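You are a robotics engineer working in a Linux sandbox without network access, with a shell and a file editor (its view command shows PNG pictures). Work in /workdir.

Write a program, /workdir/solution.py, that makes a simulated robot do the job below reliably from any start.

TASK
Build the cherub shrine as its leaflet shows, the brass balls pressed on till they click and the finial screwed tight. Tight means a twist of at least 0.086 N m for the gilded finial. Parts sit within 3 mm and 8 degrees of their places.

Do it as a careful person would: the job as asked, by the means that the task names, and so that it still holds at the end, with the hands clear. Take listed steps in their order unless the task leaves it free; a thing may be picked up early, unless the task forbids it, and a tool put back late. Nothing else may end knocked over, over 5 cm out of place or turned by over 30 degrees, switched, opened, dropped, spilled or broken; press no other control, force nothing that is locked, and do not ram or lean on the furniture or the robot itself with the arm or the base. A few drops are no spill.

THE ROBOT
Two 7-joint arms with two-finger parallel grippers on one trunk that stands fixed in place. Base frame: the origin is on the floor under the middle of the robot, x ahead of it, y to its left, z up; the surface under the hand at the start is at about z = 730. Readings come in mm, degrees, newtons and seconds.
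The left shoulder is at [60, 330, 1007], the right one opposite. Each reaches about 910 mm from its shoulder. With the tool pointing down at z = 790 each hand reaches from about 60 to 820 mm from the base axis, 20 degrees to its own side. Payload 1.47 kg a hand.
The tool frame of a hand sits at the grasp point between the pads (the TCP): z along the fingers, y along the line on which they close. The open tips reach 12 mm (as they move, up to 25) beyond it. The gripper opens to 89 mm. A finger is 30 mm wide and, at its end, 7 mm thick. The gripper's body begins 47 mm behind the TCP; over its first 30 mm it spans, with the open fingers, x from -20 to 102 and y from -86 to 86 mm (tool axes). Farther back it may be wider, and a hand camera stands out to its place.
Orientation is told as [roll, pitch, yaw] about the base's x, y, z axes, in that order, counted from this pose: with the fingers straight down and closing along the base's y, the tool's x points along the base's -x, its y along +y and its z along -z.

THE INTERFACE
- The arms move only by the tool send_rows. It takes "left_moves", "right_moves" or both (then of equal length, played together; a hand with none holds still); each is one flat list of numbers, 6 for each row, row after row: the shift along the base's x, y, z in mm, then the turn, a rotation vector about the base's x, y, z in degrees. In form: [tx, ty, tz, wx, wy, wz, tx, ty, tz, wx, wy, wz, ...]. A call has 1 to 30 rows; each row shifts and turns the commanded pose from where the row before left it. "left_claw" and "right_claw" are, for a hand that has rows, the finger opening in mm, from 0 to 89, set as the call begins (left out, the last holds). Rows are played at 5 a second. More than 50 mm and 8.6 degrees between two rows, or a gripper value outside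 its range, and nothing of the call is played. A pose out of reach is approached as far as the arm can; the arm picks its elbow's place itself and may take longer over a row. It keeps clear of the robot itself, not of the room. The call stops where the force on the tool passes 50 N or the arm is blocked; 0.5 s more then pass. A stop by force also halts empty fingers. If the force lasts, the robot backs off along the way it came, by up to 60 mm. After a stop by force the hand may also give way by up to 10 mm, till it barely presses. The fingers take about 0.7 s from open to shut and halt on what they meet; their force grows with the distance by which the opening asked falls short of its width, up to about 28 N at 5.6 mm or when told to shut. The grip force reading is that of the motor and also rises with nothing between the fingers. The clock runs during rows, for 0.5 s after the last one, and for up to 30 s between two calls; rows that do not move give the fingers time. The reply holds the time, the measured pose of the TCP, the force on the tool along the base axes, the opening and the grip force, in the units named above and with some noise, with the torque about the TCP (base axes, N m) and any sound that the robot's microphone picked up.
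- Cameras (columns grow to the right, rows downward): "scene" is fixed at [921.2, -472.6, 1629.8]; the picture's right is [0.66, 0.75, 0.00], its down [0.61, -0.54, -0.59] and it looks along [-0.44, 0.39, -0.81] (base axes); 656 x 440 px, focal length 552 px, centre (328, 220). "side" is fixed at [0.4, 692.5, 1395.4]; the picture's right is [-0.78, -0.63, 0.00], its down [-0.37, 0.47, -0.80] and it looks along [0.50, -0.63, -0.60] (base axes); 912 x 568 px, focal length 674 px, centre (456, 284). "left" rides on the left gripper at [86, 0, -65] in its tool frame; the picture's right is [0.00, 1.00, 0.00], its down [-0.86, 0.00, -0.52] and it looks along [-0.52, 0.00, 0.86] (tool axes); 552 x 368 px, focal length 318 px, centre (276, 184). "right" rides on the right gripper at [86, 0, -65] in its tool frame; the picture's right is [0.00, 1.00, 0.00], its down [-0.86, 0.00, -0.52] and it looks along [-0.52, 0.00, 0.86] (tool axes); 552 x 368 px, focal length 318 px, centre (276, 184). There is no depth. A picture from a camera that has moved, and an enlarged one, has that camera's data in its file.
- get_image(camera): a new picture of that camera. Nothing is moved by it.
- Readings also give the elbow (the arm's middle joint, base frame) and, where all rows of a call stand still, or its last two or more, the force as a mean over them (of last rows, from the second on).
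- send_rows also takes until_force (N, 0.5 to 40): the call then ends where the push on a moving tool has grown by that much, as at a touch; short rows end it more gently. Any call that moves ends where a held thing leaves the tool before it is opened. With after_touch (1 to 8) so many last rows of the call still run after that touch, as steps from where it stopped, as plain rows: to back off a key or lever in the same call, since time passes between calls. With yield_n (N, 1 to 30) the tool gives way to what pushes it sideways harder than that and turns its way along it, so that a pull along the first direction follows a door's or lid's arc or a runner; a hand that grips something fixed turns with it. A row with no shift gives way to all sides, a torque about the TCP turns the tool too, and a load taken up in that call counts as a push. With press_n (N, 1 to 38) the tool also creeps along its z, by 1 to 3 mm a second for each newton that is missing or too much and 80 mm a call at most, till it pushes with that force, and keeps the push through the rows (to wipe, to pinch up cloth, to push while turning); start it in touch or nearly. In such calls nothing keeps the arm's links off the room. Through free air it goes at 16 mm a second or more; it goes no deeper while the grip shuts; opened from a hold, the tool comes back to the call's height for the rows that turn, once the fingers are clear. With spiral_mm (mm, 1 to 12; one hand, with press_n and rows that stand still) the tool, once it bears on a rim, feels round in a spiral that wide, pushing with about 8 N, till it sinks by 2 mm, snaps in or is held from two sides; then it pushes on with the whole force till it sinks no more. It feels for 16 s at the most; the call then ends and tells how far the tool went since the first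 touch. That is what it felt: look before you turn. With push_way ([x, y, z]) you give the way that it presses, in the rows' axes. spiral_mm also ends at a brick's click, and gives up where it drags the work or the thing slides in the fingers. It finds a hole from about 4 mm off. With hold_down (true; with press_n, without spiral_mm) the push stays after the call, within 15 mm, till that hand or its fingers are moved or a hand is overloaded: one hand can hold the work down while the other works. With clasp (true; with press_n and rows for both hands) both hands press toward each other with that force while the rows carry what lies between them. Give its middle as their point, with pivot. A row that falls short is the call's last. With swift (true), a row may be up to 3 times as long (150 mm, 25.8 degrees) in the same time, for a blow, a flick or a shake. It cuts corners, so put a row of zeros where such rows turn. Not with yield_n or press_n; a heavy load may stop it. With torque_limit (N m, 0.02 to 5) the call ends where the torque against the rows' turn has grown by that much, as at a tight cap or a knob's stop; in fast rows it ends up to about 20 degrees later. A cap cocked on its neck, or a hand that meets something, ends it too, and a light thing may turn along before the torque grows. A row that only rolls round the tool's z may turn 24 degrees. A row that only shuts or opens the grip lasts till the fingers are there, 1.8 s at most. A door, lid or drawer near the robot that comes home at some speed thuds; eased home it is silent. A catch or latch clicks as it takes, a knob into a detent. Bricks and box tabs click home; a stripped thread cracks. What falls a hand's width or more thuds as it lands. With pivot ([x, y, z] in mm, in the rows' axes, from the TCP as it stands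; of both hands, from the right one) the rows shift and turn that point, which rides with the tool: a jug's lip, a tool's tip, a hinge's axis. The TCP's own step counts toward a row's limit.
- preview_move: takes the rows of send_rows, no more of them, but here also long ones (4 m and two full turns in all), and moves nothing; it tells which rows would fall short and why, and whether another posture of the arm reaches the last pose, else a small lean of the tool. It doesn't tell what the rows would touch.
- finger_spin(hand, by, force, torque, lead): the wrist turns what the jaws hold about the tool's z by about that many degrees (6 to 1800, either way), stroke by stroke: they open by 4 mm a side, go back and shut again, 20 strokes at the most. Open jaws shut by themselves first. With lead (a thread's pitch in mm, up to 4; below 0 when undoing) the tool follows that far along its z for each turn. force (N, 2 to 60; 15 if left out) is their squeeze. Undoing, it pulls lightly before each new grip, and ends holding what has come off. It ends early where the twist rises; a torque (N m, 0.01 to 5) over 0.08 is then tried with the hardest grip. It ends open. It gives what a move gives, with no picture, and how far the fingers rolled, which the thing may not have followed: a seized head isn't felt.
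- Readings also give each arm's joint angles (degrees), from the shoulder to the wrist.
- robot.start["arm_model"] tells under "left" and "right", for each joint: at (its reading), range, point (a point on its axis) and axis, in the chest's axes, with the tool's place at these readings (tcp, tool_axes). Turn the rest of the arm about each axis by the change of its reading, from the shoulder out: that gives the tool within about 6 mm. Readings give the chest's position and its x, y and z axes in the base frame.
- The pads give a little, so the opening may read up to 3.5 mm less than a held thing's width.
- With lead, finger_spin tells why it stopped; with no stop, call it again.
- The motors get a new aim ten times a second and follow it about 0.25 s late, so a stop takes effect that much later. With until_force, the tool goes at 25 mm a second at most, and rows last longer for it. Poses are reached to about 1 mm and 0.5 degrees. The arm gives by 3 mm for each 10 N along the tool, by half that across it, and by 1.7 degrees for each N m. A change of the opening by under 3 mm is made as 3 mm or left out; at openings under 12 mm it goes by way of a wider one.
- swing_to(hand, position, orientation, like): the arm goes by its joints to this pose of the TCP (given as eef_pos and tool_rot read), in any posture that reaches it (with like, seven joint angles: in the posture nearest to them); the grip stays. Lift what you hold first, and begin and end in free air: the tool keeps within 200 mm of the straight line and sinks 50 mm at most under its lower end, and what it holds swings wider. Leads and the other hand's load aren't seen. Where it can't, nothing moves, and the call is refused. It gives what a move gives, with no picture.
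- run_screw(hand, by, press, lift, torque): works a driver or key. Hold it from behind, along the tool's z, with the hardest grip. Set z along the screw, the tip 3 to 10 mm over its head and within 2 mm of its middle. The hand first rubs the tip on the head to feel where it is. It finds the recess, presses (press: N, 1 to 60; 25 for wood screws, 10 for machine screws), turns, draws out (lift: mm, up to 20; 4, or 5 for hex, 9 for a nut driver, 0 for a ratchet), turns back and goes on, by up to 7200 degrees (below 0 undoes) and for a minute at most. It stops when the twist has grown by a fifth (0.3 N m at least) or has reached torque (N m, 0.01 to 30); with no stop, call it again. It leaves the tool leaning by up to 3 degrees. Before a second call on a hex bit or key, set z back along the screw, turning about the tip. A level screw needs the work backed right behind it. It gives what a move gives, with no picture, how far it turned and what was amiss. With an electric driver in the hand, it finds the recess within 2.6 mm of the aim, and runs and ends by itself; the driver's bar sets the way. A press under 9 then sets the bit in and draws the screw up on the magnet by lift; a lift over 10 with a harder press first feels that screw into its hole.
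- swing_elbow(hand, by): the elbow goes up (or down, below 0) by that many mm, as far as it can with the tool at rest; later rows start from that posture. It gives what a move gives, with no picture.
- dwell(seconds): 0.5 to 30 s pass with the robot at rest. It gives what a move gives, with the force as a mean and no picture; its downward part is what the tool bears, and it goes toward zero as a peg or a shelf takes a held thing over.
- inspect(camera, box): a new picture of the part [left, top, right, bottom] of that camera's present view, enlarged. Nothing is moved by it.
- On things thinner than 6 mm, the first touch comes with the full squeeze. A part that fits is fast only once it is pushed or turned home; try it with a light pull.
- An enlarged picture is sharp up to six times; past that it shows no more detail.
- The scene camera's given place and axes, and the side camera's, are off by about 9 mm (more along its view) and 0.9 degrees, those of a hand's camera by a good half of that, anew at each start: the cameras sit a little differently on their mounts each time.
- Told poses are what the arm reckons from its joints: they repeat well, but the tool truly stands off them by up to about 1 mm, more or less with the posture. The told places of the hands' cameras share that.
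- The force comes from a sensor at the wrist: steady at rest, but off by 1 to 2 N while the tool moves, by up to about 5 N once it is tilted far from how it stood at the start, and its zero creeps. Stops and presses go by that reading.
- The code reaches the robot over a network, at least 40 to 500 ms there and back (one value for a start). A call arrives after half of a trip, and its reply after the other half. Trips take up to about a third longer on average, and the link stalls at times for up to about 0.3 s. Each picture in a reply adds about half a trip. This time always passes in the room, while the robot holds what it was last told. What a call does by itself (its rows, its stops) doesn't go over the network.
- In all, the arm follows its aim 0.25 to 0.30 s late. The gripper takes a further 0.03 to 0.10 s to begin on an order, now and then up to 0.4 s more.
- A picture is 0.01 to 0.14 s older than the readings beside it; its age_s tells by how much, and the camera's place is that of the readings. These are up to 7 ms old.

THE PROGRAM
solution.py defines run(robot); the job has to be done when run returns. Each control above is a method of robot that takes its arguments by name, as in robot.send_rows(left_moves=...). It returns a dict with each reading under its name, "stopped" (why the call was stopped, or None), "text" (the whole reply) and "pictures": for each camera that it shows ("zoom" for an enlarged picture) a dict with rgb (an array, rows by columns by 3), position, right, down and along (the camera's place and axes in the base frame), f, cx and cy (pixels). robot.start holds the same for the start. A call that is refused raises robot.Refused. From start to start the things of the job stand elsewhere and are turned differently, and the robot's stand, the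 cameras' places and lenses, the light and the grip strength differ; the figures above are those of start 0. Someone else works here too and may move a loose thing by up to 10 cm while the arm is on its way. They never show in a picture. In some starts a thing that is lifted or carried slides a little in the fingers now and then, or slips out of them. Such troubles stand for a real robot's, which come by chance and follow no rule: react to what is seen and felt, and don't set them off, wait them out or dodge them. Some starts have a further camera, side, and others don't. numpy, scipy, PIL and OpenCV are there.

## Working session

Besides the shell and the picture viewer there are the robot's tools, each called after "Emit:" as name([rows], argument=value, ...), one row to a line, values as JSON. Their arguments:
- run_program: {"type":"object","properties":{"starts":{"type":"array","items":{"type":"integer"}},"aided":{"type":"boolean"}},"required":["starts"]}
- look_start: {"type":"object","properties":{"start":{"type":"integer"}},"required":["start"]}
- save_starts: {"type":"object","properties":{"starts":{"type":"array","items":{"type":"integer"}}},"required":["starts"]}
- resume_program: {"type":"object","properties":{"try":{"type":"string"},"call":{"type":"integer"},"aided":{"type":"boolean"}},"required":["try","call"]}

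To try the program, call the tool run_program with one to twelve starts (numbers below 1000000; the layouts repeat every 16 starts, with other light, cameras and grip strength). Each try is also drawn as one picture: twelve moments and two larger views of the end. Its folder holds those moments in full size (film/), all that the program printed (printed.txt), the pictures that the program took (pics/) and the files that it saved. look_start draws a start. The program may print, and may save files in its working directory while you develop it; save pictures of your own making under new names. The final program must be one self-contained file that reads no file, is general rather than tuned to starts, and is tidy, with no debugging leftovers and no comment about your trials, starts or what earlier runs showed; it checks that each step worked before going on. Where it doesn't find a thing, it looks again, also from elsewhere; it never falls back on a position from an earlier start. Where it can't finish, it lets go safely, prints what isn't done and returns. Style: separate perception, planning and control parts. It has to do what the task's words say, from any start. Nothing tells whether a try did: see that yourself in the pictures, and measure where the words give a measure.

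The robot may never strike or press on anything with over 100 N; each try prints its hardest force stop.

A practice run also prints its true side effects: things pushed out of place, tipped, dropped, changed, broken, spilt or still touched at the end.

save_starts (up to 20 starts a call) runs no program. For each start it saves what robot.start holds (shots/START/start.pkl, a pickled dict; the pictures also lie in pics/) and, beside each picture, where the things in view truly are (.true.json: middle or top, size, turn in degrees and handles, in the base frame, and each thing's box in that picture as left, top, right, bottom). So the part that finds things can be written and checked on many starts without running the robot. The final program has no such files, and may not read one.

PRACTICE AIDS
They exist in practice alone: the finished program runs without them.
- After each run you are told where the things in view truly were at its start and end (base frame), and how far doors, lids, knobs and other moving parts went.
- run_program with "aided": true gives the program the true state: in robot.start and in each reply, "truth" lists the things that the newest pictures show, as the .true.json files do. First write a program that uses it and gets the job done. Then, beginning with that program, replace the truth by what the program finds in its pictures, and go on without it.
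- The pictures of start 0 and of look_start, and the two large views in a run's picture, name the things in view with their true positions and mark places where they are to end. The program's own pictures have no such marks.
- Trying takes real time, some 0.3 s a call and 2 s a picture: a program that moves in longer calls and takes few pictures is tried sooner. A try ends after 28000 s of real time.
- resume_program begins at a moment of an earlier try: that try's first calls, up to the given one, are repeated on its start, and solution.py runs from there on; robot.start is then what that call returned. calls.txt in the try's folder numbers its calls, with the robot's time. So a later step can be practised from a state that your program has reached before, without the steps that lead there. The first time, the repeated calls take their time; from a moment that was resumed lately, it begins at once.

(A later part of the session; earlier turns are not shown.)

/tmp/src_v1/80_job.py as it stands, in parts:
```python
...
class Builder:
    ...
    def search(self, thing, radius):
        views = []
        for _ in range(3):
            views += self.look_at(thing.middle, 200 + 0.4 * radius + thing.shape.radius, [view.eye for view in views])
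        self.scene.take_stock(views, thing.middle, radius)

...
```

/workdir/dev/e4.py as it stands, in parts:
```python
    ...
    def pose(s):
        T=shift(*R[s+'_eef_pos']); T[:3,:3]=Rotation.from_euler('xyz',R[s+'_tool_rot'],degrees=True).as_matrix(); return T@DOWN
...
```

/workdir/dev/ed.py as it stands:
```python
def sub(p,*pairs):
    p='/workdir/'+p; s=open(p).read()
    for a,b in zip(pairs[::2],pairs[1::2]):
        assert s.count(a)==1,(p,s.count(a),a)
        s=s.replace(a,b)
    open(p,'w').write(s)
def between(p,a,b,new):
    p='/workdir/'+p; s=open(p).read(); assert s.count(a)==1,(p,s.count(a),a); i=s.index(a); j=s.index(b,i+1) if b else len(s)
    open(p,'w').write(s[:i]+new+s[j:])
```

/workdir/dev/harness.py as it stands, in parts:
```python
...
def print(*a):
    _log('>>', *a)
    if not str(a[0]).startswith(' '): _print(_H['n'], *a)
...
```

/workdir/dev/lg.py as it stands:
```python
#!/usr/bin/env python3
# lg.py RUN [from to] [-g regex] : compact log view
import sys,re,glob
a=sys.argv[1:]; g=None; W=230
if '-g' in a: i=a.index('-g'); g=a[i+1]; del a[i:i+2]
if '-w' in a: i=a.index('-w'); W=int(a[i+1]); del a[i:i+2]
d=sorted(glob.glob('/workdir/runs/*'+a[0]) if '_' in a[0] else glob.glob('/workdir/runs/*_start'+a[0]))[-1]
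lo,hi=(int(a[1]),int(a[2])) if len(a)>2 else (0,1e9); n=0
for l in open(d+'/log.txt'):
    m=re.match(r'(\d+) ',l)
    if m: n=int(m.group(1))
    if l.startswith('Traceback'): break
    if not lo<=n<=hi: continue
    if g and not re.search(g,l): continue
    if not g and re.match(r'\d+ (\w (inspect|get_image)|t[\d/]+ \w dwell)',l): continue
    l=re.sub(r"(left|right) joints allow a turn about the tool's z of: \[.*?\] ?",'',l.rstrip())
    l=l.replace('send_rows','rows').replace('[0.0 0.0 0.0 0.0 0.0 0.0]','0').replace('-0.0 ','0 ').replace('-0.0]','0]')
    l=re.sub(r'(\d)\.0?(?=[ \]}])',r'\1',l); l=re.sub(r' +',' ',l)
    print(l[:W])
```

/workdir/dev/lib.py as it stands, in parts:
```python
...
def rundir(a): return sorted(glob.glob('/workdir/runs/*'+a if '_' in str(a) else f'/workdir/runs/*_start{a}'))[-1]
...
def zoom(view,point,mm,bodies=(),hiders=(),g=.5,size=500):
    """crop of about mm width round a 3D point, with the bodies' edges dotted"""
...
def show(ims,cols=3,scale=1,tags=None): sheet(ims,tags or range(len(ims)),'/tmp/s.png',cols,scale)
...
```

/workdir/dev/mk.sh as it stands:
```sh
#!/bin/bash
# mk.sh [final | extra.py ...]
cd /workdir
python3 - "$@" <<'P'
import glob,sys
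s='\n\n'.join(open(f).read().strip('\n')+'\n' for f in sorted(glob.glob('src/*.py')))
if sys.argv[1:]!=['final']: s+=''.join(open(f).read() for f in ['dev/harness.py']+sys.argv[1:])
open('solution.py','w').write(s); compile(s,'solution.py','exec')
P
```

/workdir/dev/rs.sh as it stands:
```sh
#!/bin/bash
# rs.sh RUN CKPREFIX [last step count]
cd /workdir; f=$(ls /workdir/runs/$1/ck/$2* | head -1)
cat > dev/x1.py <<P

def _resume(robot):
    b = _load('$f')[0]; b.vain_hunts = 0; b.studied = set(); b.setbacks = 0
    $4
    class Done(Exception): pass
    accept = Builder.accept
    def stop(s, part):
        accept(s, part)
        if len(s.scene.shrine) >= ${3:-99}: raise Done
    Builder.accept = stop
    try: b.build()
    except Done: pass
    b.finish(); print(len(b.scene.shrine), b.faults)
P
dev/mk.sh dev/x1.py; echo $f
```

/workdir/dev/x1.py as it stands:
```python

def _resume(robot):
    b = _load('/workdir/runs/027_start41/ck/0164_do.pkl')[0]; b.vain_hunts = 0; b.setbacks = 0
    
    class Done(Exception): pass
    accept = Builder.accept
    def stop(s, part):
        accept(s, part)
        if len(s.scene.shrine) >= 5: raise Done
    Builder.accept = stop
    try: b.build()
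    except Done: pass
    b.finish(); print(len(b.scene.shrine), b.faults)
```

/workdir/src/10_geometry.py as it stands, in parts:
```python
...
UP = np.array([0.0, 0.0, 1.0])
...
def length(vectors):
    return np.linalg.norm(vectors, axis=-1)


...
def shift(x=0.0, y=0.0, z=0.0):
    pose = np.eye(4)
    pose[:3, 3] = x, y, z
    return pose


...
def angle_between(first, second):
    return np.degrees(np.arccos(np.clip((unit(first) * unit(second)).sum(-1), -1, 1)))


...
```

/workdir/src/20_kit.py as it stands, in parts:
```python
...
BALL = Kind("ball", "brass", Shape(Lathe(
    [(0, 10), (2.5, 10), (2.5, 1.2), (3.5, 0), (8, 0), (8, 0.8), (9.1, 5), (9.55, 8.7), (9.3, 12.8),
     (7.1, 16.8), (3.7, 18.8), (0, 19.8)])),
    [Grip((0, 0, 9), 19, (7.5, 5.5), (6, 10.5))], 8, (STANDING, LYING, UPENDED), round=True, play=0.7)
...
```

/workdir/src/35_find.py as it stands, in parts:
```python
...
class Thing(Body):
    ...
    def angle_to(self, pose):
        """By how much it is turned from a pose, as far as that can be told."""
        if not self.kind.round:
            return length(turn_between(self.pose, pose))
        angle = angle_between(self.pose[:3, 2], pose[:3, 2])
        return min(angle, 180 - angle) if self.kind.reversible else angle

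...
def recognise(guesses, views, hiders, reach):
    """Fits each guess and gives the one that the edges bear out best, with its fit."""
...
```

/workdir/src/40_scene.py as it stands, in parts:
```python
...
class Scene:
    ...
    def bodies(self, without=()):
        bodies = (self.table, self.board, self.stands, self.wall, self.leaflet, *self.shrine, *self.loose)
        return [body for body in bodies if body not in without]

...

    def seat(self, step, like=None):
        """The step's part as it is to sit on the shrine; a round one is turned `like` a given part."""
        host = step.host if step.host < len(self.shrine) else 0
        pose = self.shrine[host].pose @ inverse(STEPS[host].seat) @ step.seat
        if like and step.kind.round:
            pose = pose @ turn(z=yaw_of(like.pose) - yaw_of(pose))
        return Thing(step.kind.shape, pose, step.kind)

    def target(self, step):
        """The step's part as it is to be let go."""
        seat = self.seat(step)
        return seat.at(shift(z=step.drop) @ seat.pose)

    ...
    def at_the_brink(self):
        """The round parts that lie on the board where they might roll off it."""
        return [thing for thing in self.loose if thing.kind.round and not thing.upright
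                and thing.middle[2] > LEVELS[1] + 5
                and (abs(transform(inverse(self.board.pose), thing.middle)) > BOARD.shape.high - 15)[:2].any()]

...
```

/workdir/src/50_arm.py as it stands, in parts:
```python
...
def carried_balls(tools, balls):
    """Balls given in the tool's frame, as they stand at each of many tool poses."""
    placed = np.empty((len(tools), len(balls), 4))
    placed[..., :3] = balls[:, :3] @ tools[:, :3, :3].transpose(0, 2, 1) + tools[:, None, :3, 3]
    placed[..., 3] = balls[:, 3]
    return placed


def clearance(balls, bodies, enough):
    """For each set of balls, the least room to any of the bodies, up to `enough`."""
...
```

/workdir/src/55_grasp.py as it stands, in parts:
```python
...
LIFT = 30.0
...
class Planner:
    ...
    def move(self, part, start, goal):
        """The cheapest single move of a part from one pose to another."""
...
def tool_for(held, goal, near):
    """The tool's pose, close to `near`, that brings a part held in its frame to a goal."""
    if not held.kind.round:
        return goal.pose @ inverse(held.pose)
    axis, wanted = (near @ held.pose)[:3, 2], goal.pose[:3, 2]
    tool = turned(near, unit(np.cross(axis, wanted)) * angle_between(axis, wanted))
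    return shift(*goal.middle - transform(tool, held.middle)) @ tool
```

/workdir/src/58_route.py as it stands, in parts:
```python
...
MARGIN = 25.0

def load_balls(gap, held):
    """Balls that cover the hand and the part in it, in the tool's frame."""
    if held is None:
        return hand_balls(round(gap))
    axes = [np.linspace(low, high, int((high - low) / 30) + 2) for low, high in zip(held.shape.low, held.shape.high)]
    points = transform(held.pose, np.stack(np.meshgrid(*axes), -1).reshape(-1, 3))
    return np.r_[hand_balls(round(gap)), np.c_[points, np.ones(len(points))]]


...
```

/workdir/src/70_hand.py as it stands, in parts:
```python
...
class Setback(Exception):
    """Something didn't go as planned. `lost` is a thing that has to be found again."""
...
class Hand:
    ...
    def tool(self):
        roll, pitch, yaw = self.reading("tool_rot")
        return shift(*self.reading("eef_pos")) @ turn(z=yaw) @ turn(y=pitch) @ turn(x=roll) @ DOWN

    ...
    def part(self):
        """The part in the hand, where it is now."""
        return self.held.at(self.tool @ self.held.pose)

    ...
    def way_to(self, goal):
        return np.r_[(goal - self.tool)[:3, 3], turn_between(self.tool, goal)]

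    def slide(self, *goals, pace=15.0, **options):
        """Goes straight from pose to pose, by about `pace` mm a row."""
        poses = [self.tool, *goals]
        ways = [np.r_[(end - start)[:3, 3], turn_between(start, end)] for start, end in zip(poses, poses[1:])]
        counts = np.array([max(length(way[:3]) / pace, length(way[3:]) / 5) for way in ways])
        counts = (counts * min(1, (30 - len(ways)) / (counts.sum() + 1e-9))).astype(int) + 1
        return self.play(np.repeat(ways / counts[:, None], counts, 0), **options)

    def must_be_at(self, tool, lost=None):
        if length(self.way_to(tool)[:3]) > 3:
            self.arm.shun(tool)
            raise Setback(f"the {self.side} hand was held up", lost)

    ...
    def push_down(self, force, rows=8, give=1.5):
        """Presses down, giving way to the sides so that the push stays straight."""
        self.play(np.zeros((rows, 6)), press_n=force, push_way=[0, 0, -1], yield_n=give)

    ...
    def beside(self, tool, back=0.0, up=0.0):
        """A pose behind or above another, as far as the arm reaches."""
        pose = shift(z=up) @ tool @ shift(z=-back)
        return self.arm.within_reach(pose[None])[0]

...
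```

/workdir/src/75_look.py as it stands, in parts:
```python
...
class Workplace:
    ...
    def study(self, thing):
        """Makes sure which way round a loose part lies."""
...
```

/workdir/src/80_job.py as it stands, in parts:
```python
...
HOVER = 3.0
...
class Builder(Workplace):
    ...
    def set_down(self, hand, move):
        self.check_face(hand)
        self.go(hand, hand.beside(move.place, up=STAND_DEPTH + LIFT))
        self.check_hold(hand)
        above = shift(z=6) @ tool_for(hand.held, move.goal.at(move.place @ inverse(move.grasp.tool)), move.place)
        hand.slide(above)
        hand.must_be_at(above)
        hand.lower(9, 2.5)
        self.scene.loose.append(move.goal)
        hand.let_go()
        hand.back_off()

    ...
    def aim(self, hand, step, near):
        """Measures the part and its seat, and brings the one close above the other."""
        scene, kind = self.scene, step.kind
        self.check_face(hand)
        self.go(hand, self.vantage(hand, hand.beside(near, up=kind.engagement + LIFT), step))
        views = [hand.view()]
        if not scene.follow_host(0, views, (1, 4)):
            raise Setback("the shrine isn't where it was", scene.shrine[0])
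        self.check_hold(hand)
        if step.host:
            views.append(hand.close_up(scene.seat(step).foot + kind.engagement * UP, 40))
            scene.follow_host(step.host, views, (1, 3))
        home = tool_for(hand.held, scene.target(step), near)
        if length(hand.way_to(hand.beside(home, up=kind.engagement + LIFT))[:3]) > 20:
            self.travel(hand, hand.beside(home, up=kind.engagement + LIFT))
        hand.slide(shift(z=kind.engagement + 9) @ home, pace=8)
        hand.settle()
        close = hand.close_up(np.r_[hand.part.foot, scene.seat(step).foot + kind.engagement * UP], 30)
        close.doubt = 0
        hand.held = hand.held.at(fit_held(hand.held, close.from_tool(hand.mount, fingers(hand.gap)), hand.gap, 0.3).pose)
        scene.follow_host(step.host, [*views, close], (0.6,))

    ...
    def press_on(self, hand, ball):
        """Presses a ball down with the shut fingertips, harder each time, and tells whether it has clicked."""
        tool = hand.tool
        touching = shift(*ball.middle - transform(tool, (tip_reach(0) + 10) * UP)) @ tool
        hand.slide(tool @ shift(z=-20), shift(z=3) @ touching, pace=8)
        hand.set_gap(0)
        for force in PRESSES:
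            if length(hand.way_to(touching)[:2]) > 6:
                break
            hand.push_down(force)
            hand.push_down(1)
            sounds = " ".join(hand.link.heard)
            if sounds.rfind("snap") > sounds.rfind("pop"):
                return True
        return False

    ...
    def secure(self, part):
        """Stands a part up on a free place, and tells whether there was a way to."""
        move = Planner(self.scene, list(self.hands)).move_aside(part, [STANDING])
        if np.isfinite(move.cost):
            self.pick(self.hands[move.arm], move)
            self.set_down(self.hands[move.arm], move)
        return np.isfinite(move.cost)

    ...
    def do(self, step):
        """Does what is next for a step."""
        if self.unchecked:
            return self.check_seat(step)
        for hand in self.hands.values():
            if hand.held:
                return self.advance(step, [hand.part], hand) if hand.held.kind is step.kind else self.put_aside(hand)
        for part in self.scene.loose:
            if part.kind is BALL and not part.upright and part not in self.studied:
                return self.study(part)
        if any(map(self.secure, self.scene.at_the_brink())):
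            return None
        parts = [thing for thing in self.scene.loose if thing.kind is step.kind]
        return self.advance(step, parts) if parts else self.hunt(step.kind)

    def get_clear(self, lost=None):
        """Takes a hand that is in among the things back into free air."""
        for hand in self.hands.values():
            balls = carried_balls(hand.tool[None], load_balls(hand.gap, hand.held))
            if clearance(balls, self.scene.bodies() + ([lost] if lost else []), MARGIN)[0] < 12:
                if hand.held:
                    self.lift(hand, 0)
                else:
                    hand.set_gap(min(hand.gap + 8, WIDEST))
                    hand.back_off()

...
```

```bash
cd /workdir/dev; cat > /tmp/e.py <<'E'
from ed import *
sub('src/80_job.py','''            if length(hand.way_to(touching)[:2]) > 6:
                break
            hand.push_down(force)
''','''            hand.push_down(force)
            if length(hand.way_to(touching)[:2]) > 7:  # The fingertips are sliding off.
                break
''','''        hand.slide(above)
        hand.must_be_at(above)
''','''        if self.scene.room(above, load_balls(hand.gap)) < 0:
            above = shift(z=6) @ move.place
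        hand.slide(above, until_force=8)
        hand.must_be_at(above)
''','''        if length(hand.way_to(hand.beside(home, up=kind.engagement + LIFT))[:3]) > 20:
''','''        if scene.room(shift(z=kind.engagement + HOVER) @ home, load_balls(hand.gap)) < 0:
            raise Setback(f"the {kind.name} has slid too far in the fingers")
        if length(hand.way_to(hand.beside(home, up=kind.engagement + LIFT))[:3]) > 20:
''','''            balls = carried_balls(hand.tool[None], load_balls(hand.gap, hand.held))
            if clearance(balls, self.scene.bodies() + ([lost] if lost else []), MARGIN)[0] < 12:
''','''            if self.scene.room(hand.tool, load_balls(hand.gap, hand.held), [lost] if lost else []) < 12:
''')
sub('src/40_scene.py','''    def seat(self, step, like=None):''','''    def room(self, tool, balls, further=()):
        """How near balls that ride on the tool come to the scene's bodies and any further ones."""
        return clearance(carried_balls(tool[None], balls), [*self.bodies(), *further], 25)[0]

    def seat(self, step, like=None):''')
sub('src/58_route.py','def load_balls(gap, held):','def load_balls(gap, held=None):')
E
python3 - < /tmp/e.py; grep -n "^def clearance\|^def carried_balls" ../src/*.py
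cat > /tmp/x.py <<'E'
import re,glob,numpy as np
d=[]
for f in glob.glob('/workdir/runs/0[23]7_start*/log.txt'):
    prev=None;base=None
    for l in open(f):
        m=re.search(r'-> \[([^\]]*)\]',l)
        if not m or not l[0].isdigit(): continue
        p=np.array(m.group(1).split(),float)
        if 'press_n: 27' in l: base=prev
        if 'press_n: 27' in l or 'press_n: 38' in l: d.append((round(float(np.linalg.norm((p-base)[:2])),1),f[-14:-8],l.split()[0]))
        prev=p
print(len(d),sorted(d)[-12:])
E
python3 - < /tmp/x.py
cat > /tmp/x.py <<'E'
from lib import *
R={}
for f in sorted(glob.glob('/workdir/runs/037_start*/ck/*_insert.pkl')):
    b,h,step,near=ld(f); home=tool_for(h.held,b.scene.target(step),near)
    R.setdefault(step.kind.name,[]).append(round(b.scene.room(shift(z=step.kind.engagement+HOVER)@home,load_balls(h.gap)),1))
print({k:min(v) for k,v in R.items()})
E
python3 - < /tmp/x.py; ./rs.sh 037_start50 0256_do 10
```

```text
../src/50_arm.py:10:def carried_balls(tools, balls):
../src/50_arm.py:18:def clearance(balls, bodies, enough):
81 [(1.4, 'tart45', '243'), (1.4, 'tart48', '286'), (1.4, 'tart58', '348'), (1.4, 'tart61', '284'), (1.6, 'tart40', '253'), (1.8, 'tart51', '247'), (1.9, 'tart45', '217'), (2.0, 'tart40', '306'), (14.9, 'tart50', '308'), (19.7, 'tart50', '314'), (23.2, 'tart50', '312'), (30.1, 'tart50', '310')]
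{'leg': np.float64(13.2), 'deck': np.float64(25.0), 'ball': np.float64(2.2), 'timer case': np.float64(25.0), 'cherub panel': np.float64(7.8), 'wing': np.float64(25.0), 'cog': np.float64(10.6), 'finial': np.float64(12.6), 'cup': np.float64(4.2), 'candle': np.float64(5.7), 'medallion': np.float64(3.3)}
/workdir/runs/037_start50/ck/0256_do.pkl
```

Emit:
resume_program(try="037_start50", call=256)

```text
start 50: the program ran to its end; ended at 456 s after 39 calls; force stops 0; side effects: none; picture: runs/038_start50/film.png
truly, at the start (base frame, mm): black plinth middle [475.0, -100.0, 777.0], turned -90.0 degrees; turned leg middle [342.0, -36.0, 757.0], turned -154.0 degrees; turned leg middle [429.0, 247.0, 757.0], turned -162.0 degrees; turned leg middle [289.0, -44.0, 757.0], turned 175.0 degrees; turned leg middle [309.0, 305.0, 740.0], turned -7.0 degrees; black deck middle [324.0, 97.0, 757.0], turned 175.0 degrees; gilded timer case middle [599.0, 206.0, 816.0], turned 100.0 degrees; cherub panel middle [567.0, -400.0, 807.0], turned -90.0 degrees; resin wing middle [560.0, -272.0, 775.0], turned -90.0 degrees; candle cup middle [448.0, -504.0, 742.0], turned 99.0 degrees; little candle middle [333.0, -378.0, 766.0], turned -18.0 degrees; resin wing middle [490.0, -272.0, 775.0], turned -90.0 degrees; candle cup middle [629.0, -446.0, 742.0], turned 32.0 degrees; little candle middle [341.0, -101.0, 766.0], turned 8.0 degrees; halo cog middle [354.0, 244.0, 748.0], turned 175.0 degrees; oval medallion middle [490.0, -390.0, 764.0], turned -90.0 degrees
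truly, at the end (base frame, mm): black plinth middle [474.0, -99.0, 777.0], turned -90.0 degrees; turned leg middle [524.0, -29.0, 777.0], turned 116.0 degrees; turned leg middle [524.0, -169.0, 777.0], turned -179.0 degrees; turned leg middle [464.0, -29.0, 777.0], turned 25.0 degrees; turned leg middle [464.0, -169.0, 777.0], turned 86.0 degrees; black deck middle [494.0, -99.0, 807.0], turned -90.0 degrees; gilded timer case middle [599.0, 206.0, 816.0], turned 100.0 degrees; cherub panel middle [567.0, -400.0, 807.0], turned -90.0 degrees; resin wing middle [560.0, -272.0, 775.0], turned -90.0 degrees; candle cup middle [448.0, -504.0, 742.0], turned 99.0 degrees; little candle middle [333.0, -378.0, 766.0], turned -18.0 degrees; resin wing middle [490.0, -272.0, 775.0], turned -90.0 degrees; candle cup middle [629.0, -446.0, 742.0], turned 32.0 degrees; little candle middle [341.0, -101.0, 766.0], turned 8.0 degrees; halo cog middle [354.0, 244.0, 748.0], turned 175.0 degrees; oval medallion middle [490.0, -390.0, 764.0], turned -90.0 degrees
39 10 []
calls 39 robot s 456.4 real 82 cpu 3
```

```bash
cd /workdir/dev; python3 lg.py 038_start50 -g "study|pick|MOVE|peck|snap" -w 150; cat > st.py <<'E'
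from lib import *
ims=[];tags=[]
for run in sys.argv[1:]:
  for f in sorted(glob.glob(rundir(run)+'/fits/*study*.pkl')):
    g,v,h,r=ld(f); s,res=recognise(g,v,h,r)
    al=sorted([(round(x[1].evidence,2),round(x[0].support,2),round(angle_between(x[0].pose[:3,2],UP))) for x in (recognise([t],v,h,r) for t in g) if x[0].angle_to(s.pose)>25])[::-1][:2]
    print(run,f[-28:],desc(s),'tilt %.0f ev %.2f'%(angle_between(s.pose[:3,2],UP),res.evidence),'rivals',np.array(al).tolist())
    ims+=[zoom(x,s.middle,3*s.shape.radius,[s],h,size=240,g=.7) for x in v]; tags+=[run[-2:]]*len(v)
show(ims,6,1,tags)
E
python3 st.py 038_start50; ./rs.sh 037_start63 0301_do 10
```

```text
 FIT 0011_001_study_ball sup 0.82 ext 207 moved [ 0.52 -0.53 -0.48 -0 -0 -1.67]
MOVE right ball [523, -481, 739] up1 s0.82 -> [ 464 -168 813] cost 5.3 w 19 lean 0 0.0
 FIT 0016_002_pick_ball sup 0.73 ext 64 moved [ 0.33 0.57 -0.21 -0 -0 0.18]
>> peck ball IN [-0.52 -0.02 -1.71 0.24 0.01 0.09]
36 t450/474 r rows {press_n: 27 push_way: [0 0 -1] yield_n: 1.5 moves: 8x0} -> [466 -170.4 847.4] [-0.1 -3.9 135.1] F[-4.7 -0.3 27.7] g0 T[-0.01 0.09 
038_start50 fits/0011_001_study_ball.pkl ball [523, -481, 739] up1.0 s0.82 tilt 0 ev 8.87 rivals [[4.37, 0.41, 180.0], [4.1, 0.4, 173.0]]
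/workdir/runs/037_start63/ck/0301_do.pkl
```

Emit:
resume_program(try="037_start63", call=301)

```text
start 63: the program ran to its end; ended at 467 s after 35 calls; force stops 0; side effects: shrine finial on the floor; picture: runs/039_start63/film.png
truly, at the start (base frame, mm): black plinth middle [487.0, -61.0, 777.0], turned 180.0 degrees; turned leg middle [334.0, 126.0, 740.0], turned 90.0 degrees; turned leg middle [344.0, 76.0, 740.0], turned 88.0 degrees; turned leg middle [435.0, 236.0, 757.0], turned 141.0 degrees; turned leg middle [551.0, 363.0, 740.0], turned -2.0 degrees; black deck middle [530.0, 175.0, 757.0], turned -90.0 degrees; gilded timer case middle [684.0, 276.0, 816.0], turned -22.0 degrees; cherub panel middle [667.0, -350.0, 807.0], turned -90.0 degrees; resin wing middle [660.0, -222.0, 775.0], turned -90.0 degrees; candle cup middle [652.0, -435.0, 742.0], turned -84.0 degrees; little candle middle [507.0, -449.0, 737.0], turned 0.0 degrees; resin wing middle [590.0, -222.0, 775.0], turned -90.0 degrees; candle cup middle [405.0, -262.0, 753.0], turned 88.0 degrees; little candle middle [463.0, -380.0, 766.0], turned -149.0 degrees; halo cog middle [640.0, 110.0, 748.0], turned -90.0 degrees; oval medallion middle [590.0, -340.0, 764.0], turned -90.0 degrees
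truly, at the end (base frame, mm): black plinth middle [487.0, -60.0, 777.0], turned -180.0 degrees; turned leg middle [557.0, -50.0, 777.0], turned 109.0 degrees; turned leg middle [417.0, -51.0, 777.0], turned 139.0 degrees; turned leg middle [557.0, -110.0, 777.0], turned 143.0 degrees; turned leg middle [416.0, -111.0, 777.0], turned -56.0 degrees; black deck middle [487.0, -81.0, 807.0], turned -180.0 degrees; gilded timer case middle [684.0, 276.0, 816.0], turned -22.0 degrees; cherub panel middle [667.0, -350.0, 807.0], turned -90.0 degrees; resin wing middle [660.0, -222.0, 775.0], turned -90.0 degrees; candle cup middle [652.0, -435.0, 742.0], turned -84.0 degrees; little candle middle [507.0, -449.0, 737.0], turned 0.0 degrees; resin wing middle [590.0, -222.0, 775.0], turned -90.0 degrees; candle cup middle [405.0, -262.0, 753.0], turned 88.0 degrees; little candle middle [463.0, -380.0, 766.0], turned -149.0 degrees; halo cog middle [640.0, 110.0, 748.0], turned -90.0 degrees; oval medallion middle [590.0, -340.0, 764.0], turned -90.0 degrees
35 10 []
calls 35 robot s 466.9 real 63 cpu 3
```

```bash
cd /workdir/dev; python3 st.py 039_start63; ls ../runs/037_start63/ck | grep _do | head -3; ./rs.sh 037_start63 $(ls ../runs/037_start63/ck | grep _do | sed -n 2p | cut -c1-7) 2
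```

```text
039_start63 fits/0010_001_study_ball.pkl ball [403, -431, 740] up1.0 s0.79 tilt 0 ev 7.96 rivals [[5.21, 0.45, 179.0], [4.76, 0.43, 180.0]]
0018_do.pkl
0067_do.pkl
0116_do.pkl
/workdir/runs/037_start63/ck/0067_do.pkl
```

Emit:
resume_program(try="037_start63", call=67)

```text
start 63: the program ran to its end; ended at 129 s after 48 calls; force stops 0; side effects: none; picture: runs/040_start63/film.png
truly, at the start (base frame, mm): black plinth middle [487.0, -61.0, 777.0], turned 180.0 degrees; turned leg middle [334.0, 126.0, 740.0], turned 90.0 degrees; turned leg middle [344.0, 76.0, 740.0], turned 88.0 degrees; turned leg middle [435.0, 236.0, 757.0], turned 141.0 degrees; turned leg middle [551.0, 363.0, 740.0], turned -2.0 degrees; black deck middle [530.0, 175.0, 757.0], turned -90.0 degrees; gilded timer case middle [684.0, 276.0, 816.0], turned -22.0 degrees; cherub panel middle [667.0, -350.0, 807.0], turned -90.0 degrees; resin wing middle [660.0, -222.0, 775.0], turned -90.0 degrees; candle cup middle [652.0, -435.0, 742.0], turned -84.0 degrees; little candle middle [507.0, -449.0, 737.0], turned 0.0 degrees; resin wing middle [590.0, -222.0, 775.0], turned -90.0 degrees; candle cup middle [405.0, -262.0, 753.0], turned 88.0 degrees; little candle middle [463.0, -380.0, 766.0], turned -149.0 degrees; halo cog middle [640.0, 110.0, 748.0], turned -90.0 degrees; oval medallion middle [590.0, -340.0, 764.0], turned -90.0 degrees
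truly, at the end (base frame, mm): black plinth middle [487.0, -61.0, 777.0], turned 180.0 degrees; turned leg middle [334.0, 126.0, 740.0], turned 90.0 degrees; turned leg middle [344.0, 76.0, 740.0], turned 88.0 degrees; turned leg middle [556.0, -111.0, 777.0], turned 36.0 degrees; turned leg middle [551.0, 363.0, 740.0], turned -2.0 degrees; black deck middle [530.0, 175.0, 757.0], turned -90.0 degrees; gilded timer case middle [684.0, 276.0, 816.0], turned -22.0 degrees; cherub panel middle [667.0, -350.0, 807.0], turned -90.0 degrees; resin wing middle [660.0, -222.0, 775.0], turned -90.0 degrees; candle cup middle [652.0, -435.0, 742.0], turned -84.0 degrees; little candle middle [507.0, -449.0, 737.0], turned 0.0 degrees; resin wing middle [590.0, -222.0, 775.0], turned -90.0 degrees; candle cup middle [405.0, -262.0, 753.0], turned 88.0 degrees; little candle middle [463.0, -380.0, 766.0], turned -149.0 degrees; halo cog middle [640.0, 110.0, 748.0], turned -90.0 degrees; oval medallion middle [590.0, -340.0, 764.0], turned -90.0 degrees
48 2 []
calls 48 robot s 128.5 real 73 cpu 5
```

```bash
cd /workdir/dev; python3 lg.py 040_start63 0 24 -w 170; ls ../runs/037_start55/ck | grep seat | sed -n 10,14p;  ./rs.sh 037_start55 0367_seat 12
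```

```text
CK 0 do leg
1 t54/40 l swing_to -> [384 -395.7 808.8] [-0.2 31 119.7] F[0.1 -0.1 -0.1] g14.9
4 t57/42 l swing_to -> [403.4 -391 807.9] [29.9 -4 -172.1] F[0.8 -0.3 0.2] g14.9
7 t61/46 l swing_to -> [369.2 -395.5 801.6] [-37.7 3.6 48] F[0.5 0.4 0.1] g14.9
 FIT 0009_001_study_ball sup 0.75 ext 194 moved [-0.06 0.04 0.19 -0 0 -0.79]
CK 9 do leg
MOVE left finial [382, 295, 755] up0 s0.43 -> [656 16 759] cost 12.8 w 25.6 lean 12 53.0
10 t68/53 l swing_to -> [507.5 45.1 879] [-12.7 7.9 126.9] F[-0.1 0.1 -0.1] g14.9
11 t70/54 l swing_to -> [398.4 301.4 840.8] [0 -12.4 -157.6] F[-0.1 -0.2 0] g14.9
13 t73/56 l rows {moves: 2x0 claw: 36.6} -> [398.4 301.3 840.8] [0 -12.3 -157.6] F[-0.1 -0.1 -0.2] g37.0
 FIT 0014_002_pick_finial sup 0.51 ext 155 moved [ 0.29 -0.35 0.39 -0.67 0.67 1 ]
15 t74/57 l rows {moves: 2x[-3.4 -1 -19.4 -0.4 1 1.1]} -> [394.6 300.9 820.6] [0 -13.5 -156.2] F[-0.1 -0.1 0.1] g37.0
16 t78/59 l rows {until_force: 6 moves: 14x[-10.2 -5.2 -47.9 0 -0.1 -0.3]} -> [384.4 295.6 774.2] [0 -13.5 -156.8] F[0.2 -0.2 0.1] g37.0
17 t79/61 l rows {moves: 2x0 claw: 0} -> [384.1 295.6 774] [0 -13.5 -156.7] F[0.1 -0.2 0.1] g26.1
18 t81/63 l rows {moves: 7x[0 0 44 0 0 0]} -> [383.8 295.7 818.1] [0 -13.5 -156.7] F[-0.1 0 -0.1] g26.1
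19 t83/65 l swing_to -> [508.6 215.6 889.9] [4.5 20.1 178.9] F[-0.2 0.2 -0.1] g26.1
20 t85/67 l swing_to -> [648 20.5 815.4] [-0.2 53.5 150] F[0.3 -0.2 0] g26.1
 FIT 0022_003_fit_held_finial sup 0.41 ext 130 moved [-0.48 -0.11 -0.05 -0.02 0.41 -0.04]
 FIT 0022_004_fit_held_finial sup 0.42 ext 128 moved [-0.48 -0.12 -0.05 -0.03 0.53 -0.1 ]
 FIT 0022_005_fit_held_finial sup 0.44 ext 129 moved [ 0.24 -0.09 -0.74 0 0.26 -0 ]
 FIT 0022_006_fit_held_finial sup 0.47 ext 130 moved [ 0.11 0.01 -0.12 -0.02 -0.04 -0.08]
23 t88/71 l rows {until_force: 8 moves: 3x[-0.9 0.6 -37.3 0.1 0.5 -0.3]} -> [646.5 21.7 777.7] [0.5 53.3 150.2] F[0.2 0.2 0.3] g26.1
24 t91/75 l rows {until_force: 2.5 moves: 10x[0 0 -9 0 0 0]} -> [646.6 21.3 770.5] [0.4 53.3 150.1] F[0.4 0.3 0.8] g26.1 T[-0.02 0.1 -0.06] stopped in row 10 (left hand):
0332_seat.pkl
0367_seat.pkl
0427_seat.pkl
0466_seat.pkl
0499_seat.pkl
/workdir/runs/037_start55/ck/0367_seat.pkl
```

```bash
cd /workdir/dev; cat > /tmp/e.py <<'E'
from ed import *
sub('src/80_job.py','''        for part in self.scene.loose:
            if part.kind is BALL and not part.upright and part not in self.studied:
                return self.study(part)
        if any(map(self.secure, self.scene.at_the_brink())):
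            return None
        parts = [thing for thing in self.scene.loose if thing.kind is step.kind]
''','''        loose = self.scene.loose
        unclear = [part for part in loose if part.kind is BALL and not part.upright and part not in self.studied]
        if any(self.secure(part) for part in self.scene.at_the_brink() if part not in unclear):
            return None
        if unclear:
            return self.study(unclear[0])
        parts = [part for part in loose if part.kind is step.kind]
''')
E
python3 - < /tmp/e.py; ./rs.sh 037_start55 0367_seat 12
```

```text
/workdir/runs/037_start55/ck/0367_seat.pkl
```

Emit:
resume_program(try="037_start55", call=367)

```text
start 55: the program ran to its end; ended at 587 s after 30 calls; force stops 1, the hardest at 50 N; side effects: none; picture: runs/041_start55/film.png
truly, at the start (base frame, mm): black plinth middle [475.0, -50.0, 777.0], turned -90.0 degrees; turned leg middle [330.0, 239.0, 757.0], turned 88.0 degrees; turned leg middle [564.0, 105.0, 757.0], turned 173.0 degrees; turned leg middle [496.0, 349.0, 740.0], turned -6.0 degrees; turned leg middle [297.0, 96.0, 757.0], turned 22.0 degrees; black deck middle [430.0, 175.0, 757.0], turned -90.0 degrees; gilded timer case middle [573.0, 281.0, 816.0], turned -73.0 degrees; cherub panel middle [567.0, -350.0, 807.0], turned -90.0 degrees; resin wing middle [560.0, -222.0, 775.0], turned -90.0 degrees; candle cup middle [541.0, -451.0, 742.0], turned -177.0 degrees; little candle middle [345.0, -238.0, 766.0], turned 34.0 degrees; resin wing middle [490.0, -222.0, 775.0], turned -90.0 degrees; candle cup middle [368.0, -434.0, 742.0], turned -140.0 degrees; little candle middle [438.0, -453.0, 737.0], turned 0.0 degrees; halo cog middle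 [590.0, -22.0, 748.0], turned -173.0 degrees; oval medallion middle [490.0, -340.0, 764.0], turned -90.0 degrees
truly, at the end (base frame, mm): black plinth middle [475.0, -50.0, 777.0], turned -90.0 degrees; turned leg middle [526.0, -120.0, 777.0], turned -47.0 degrees; turned leg middle [465.0, 20.0, 777.0], turned -52.0 degrees; turned leg middle [466.0, -120.0, 777.0], turned -136.0 degrees; turned leg middle [526.0, 20.0, 777.0], turned -7.0 degrees; black deck middle [495.0, -50.0, 807.0], turned -89.0 degrees; gilded timer case middle [503.0, -50.0, 870.0], turned -89.0 degrees; cherub panel middle [467.0, -50.0, 861.0], turned -89.0 degrees; resin wing middle [560.0, -222.0, 775.0], turned -90.0 degrees; candle cup middle [541.0, -451.0, 742.0], turned -177.0 degrees; little candle middle [345.0, -238.0, 766.0], turned 34.0 degrees; resin wing middle [490.0, -222.0, 775.0], turned -90.0 degrees; candle cup middle [368.0, -434.0, 742.0], turned -140.0 degrees; little candle middle [438.0, -453.0, 737.0], turned 0.0 degrees; halo cog middle [590.0, -22.0, 748.0], turned -173.0 degrees; oval medallion middle [490.0, -340.0, 764.0], turned -90.0 degrees
30 12 []
calls 30 robot s 586.6 real 60 cpu 2
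```

```bash
cd /workdir/dev; python3 lg.py 041_start55 0 30 -w 180 | grep -v "FIT.*\(face\|follow\)"; python3 lg.py 037_start55 -g "stops so far" -w 200 | head -2
```

```text
CK 0 do cherub panel
CK 0 seat cherub panel
1 t548/613 r swing_to -> [451.4 -245.8 1037.4] [-0.5 -0.1 -44.9] F[0 0.2 -0.3] g2.4 stops so far: 1, the hardest at 50 N
2 t550/615 r swing_to -> [420.1 -150 1130.5] [0 0.1 0.1] F[0.2 -0.3 -0.2] g2.4 stops so far: 1, the hardest at 50 N
4 t552/617 l rows {moves: 2x0 claw: 70} -> [285.1 424.6 1130.2] [-0.1 0 179.9] F[0.8 0.2 -0.4] g70 stops so far: 1, the hardest at 50 N
5 t556/621 l swing_to -> [420 9.8 1214] [0.2 -23.7 -90] F[0.9 0.1 -0.8] g70 stops so far: 1, the hardest at 50 N
8 t561/628 l swing_to -> [284.9 424.8 1130.4] [0 -0.1 -180] F[0.5 0 -0.6] g70 stops so far: 1, the hardest at 50 N
9 t564/631 r swing_to -> [381.2 -51.9 984.7] [0.1 0.3 -89.7] F[0.2 -0.2 -0.2] g2.4 stops so far: 1, the hardest at 50 N
 FIT 0012_008_fit_held_panel sup 0.57 ext 247 moved [ 0 -0.3 -0.05 0.54 0 0 ]
 FIT 0012_009_fit_held_panel sup 0.57 ext 247 moved [ 0 -0.3 -0.05 0.54 0 0 ]
 FIT 0012_010_fit_held_panel sup 0.57 ext 247 moved [ 0 -0.3 -0.05 0.54 0 0 ]
 FIT 0012_011_fit_held_panel sup 0.57 ext 246 moved [ 0 0.02 -0 0.04 0 0 ]
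14 t567/636 r swing_to -> [471.4 -49.9 979.9] [0.5 0 -89.5] F[0.2 -0.1 -0.1] g2.4 stops so far: 1, the hardest at 50 N
15 t569/637 r rows {moves: 3x[-0.2 0.3 -21 0.1 0 0]} -> [471.3 -49.7 958.8] [0.5 0 -89.5] F[0.3 -0.4 -0.2] g2.4 stops so far: 1, the hardest at 50 N
 FIT 0017_014_fit_held_panel sup 0.35 ext 239 moved [-0 0.17 0.02 -0.25 -0 0 ]
CK 17 insert cherub panel
18 t572/640 r rows {moves: 2x[0.2 0.5 -6.3 0.1 0.2 0]} -> [471.1 -48.7 953] [0.2 0.2 -89.4] F[0.5 -0.1 -0.1] g2.4 stops so far: 1, the hardest at 50 N
19 t572/641 r rows {moves: 1x[0.2 -0.3 -0.1 -0.1 -0.1 -0.1]} -> [471.3 -48.8 953] [0.1 0.3 -89.5] F[0.1 0.1 -0.1] g2.4 stops so far: 1, the hardest at 50 N
20 t573/642 r rows {moves: 1x[0.1 -0.3 -0.1 -0.1 -0.1 0]} -> [471.3 -48.6 952.8] [0.6 0 -89.5] F[0 -0.2 0.1] g2.4 stops so far: 1, the hardest at 50 N
21 t574/643 r rows {moves: 1x[0.1 -0.4 0 0.1 0.2 0]} -> [471.4 -48.9 952.5] [0.5 0 -89.5] F[-0.1 -0.3 0.1] g2.4 stops so far: 1, the hardest at 50 N
22 t575/644 r rows {moves: 1x[0 -0.2 0.2 0.1 0.1 0]} -> [471.6 -50.6 952.6] [0.1 0.3 -89.5] F[0 -0.3 -0.3] g2.4 stops so far: 1, the hardest at 50 N
23 t576/645 r rows {moves: 1x[-0.1 0.8 0.2 -0.1 -0.1 0]} -> [471.4 -48.8 953.4] [0.1 0.3 -89.4] F[0.1 -0.2 -0.2] g2.4 stops so far: 1, the hardest at 50 N
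24 t577/646 r rows {moves: 1x[0 -0.3 -0.3 -0.1 -0.1 -0.1]} -> [471.4 -48.8 952.9] [0.5 0 -90] F[-0.2 -0.3 0] g2.4 stops so far: 1, the hardest at 50 N
25 t578/646 r rows {moves: 1x[0 -0.3 0 0.1 0.1 0.3]} -> [471.2 -49 952.6] [0.5 0 -89.5] F[0.2 -0.1 0.2] g2.4 stops so far: 1, the hardest at 50 N
26 t581/659 r rows {until_force: 3 moves: 13x[0 0 -12.2 0 0 0]} -> [471.4 -49.6 943.7] [0.5 0 -89.5] F[0.1 0 0.6] g2.4 T[0.02 -0.02 0] stops so far: 1, the hardest at 50 N stopped 
>> peck cherub panel IN [ 0.05 0.32 -1.84 0.11 0.21 -0.02]
27 t582/664 r rows {moves: 2x0 claw: 14} -> [471.4 -49.6 943.7] [0.5 0 -89.5] F[0.1 0.1 0.5] g14.1 stops so far: 1, the hardest at 50 N
28 t584/670 r rows {moves: 6x[-0.6 0 70 0 0 0]} -> [470.7 -50.3 1013.7] [0.5 0 -89.5] F[0.1 0.2 0.6] g14.1 stops so far: 1, the hardest at 50 N
 FIT 0029_016_glance_at_panel sup 0.58 ext 293 moved [ 0.44 0.6 -0 -0 0 0.18]
30 t587/672 r swing_to -> [284.9 -425.2 1130.1] [-0.2 0.1 179.9] F[0.3 -0.1 0.3] g14.1 stops so far: 1, the hardest at 50 N
>> 12 []
243 t356/486 r rows {press_n: 27 push_way: [0 0 -1] yield_n: 1.5 moves: 8x0} -> [523.2 21.8 848.9] [0.5 -6.4 -15.4] F[-0.6 -0.8 1.7] g0 T[0.04 0.03 0.02] heard: snap stops so far: 1, the hardest at 50
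244 t359/494 r rows {press_n: 1 push_way: [0 0 -1] yield_n: 1.5 moves: 8x0} -> [523.6 21.8 849] [0.5 -6.4 -15.4] F[0.3 0.1 0.6] g0 T[-0.01 0.06 0.01] stops so far: 1, the hardest at 50 NTraceback (most recent call last):
  File "/workdir/dev/lg.py", line 19, in <module>
    print(l[:W])
    ~~~~~^^^^^^^
BrokenPipeError: [Errno 32] Broken pipe
```

```bash
cd /workdir; dev/mk.sh; tar czf bak/src_042.tgz src; df -h /workdir | tail -1; du -sh runs
```

```text
/dev/vda        252G   34G   48G  41% /
32G	runs
```

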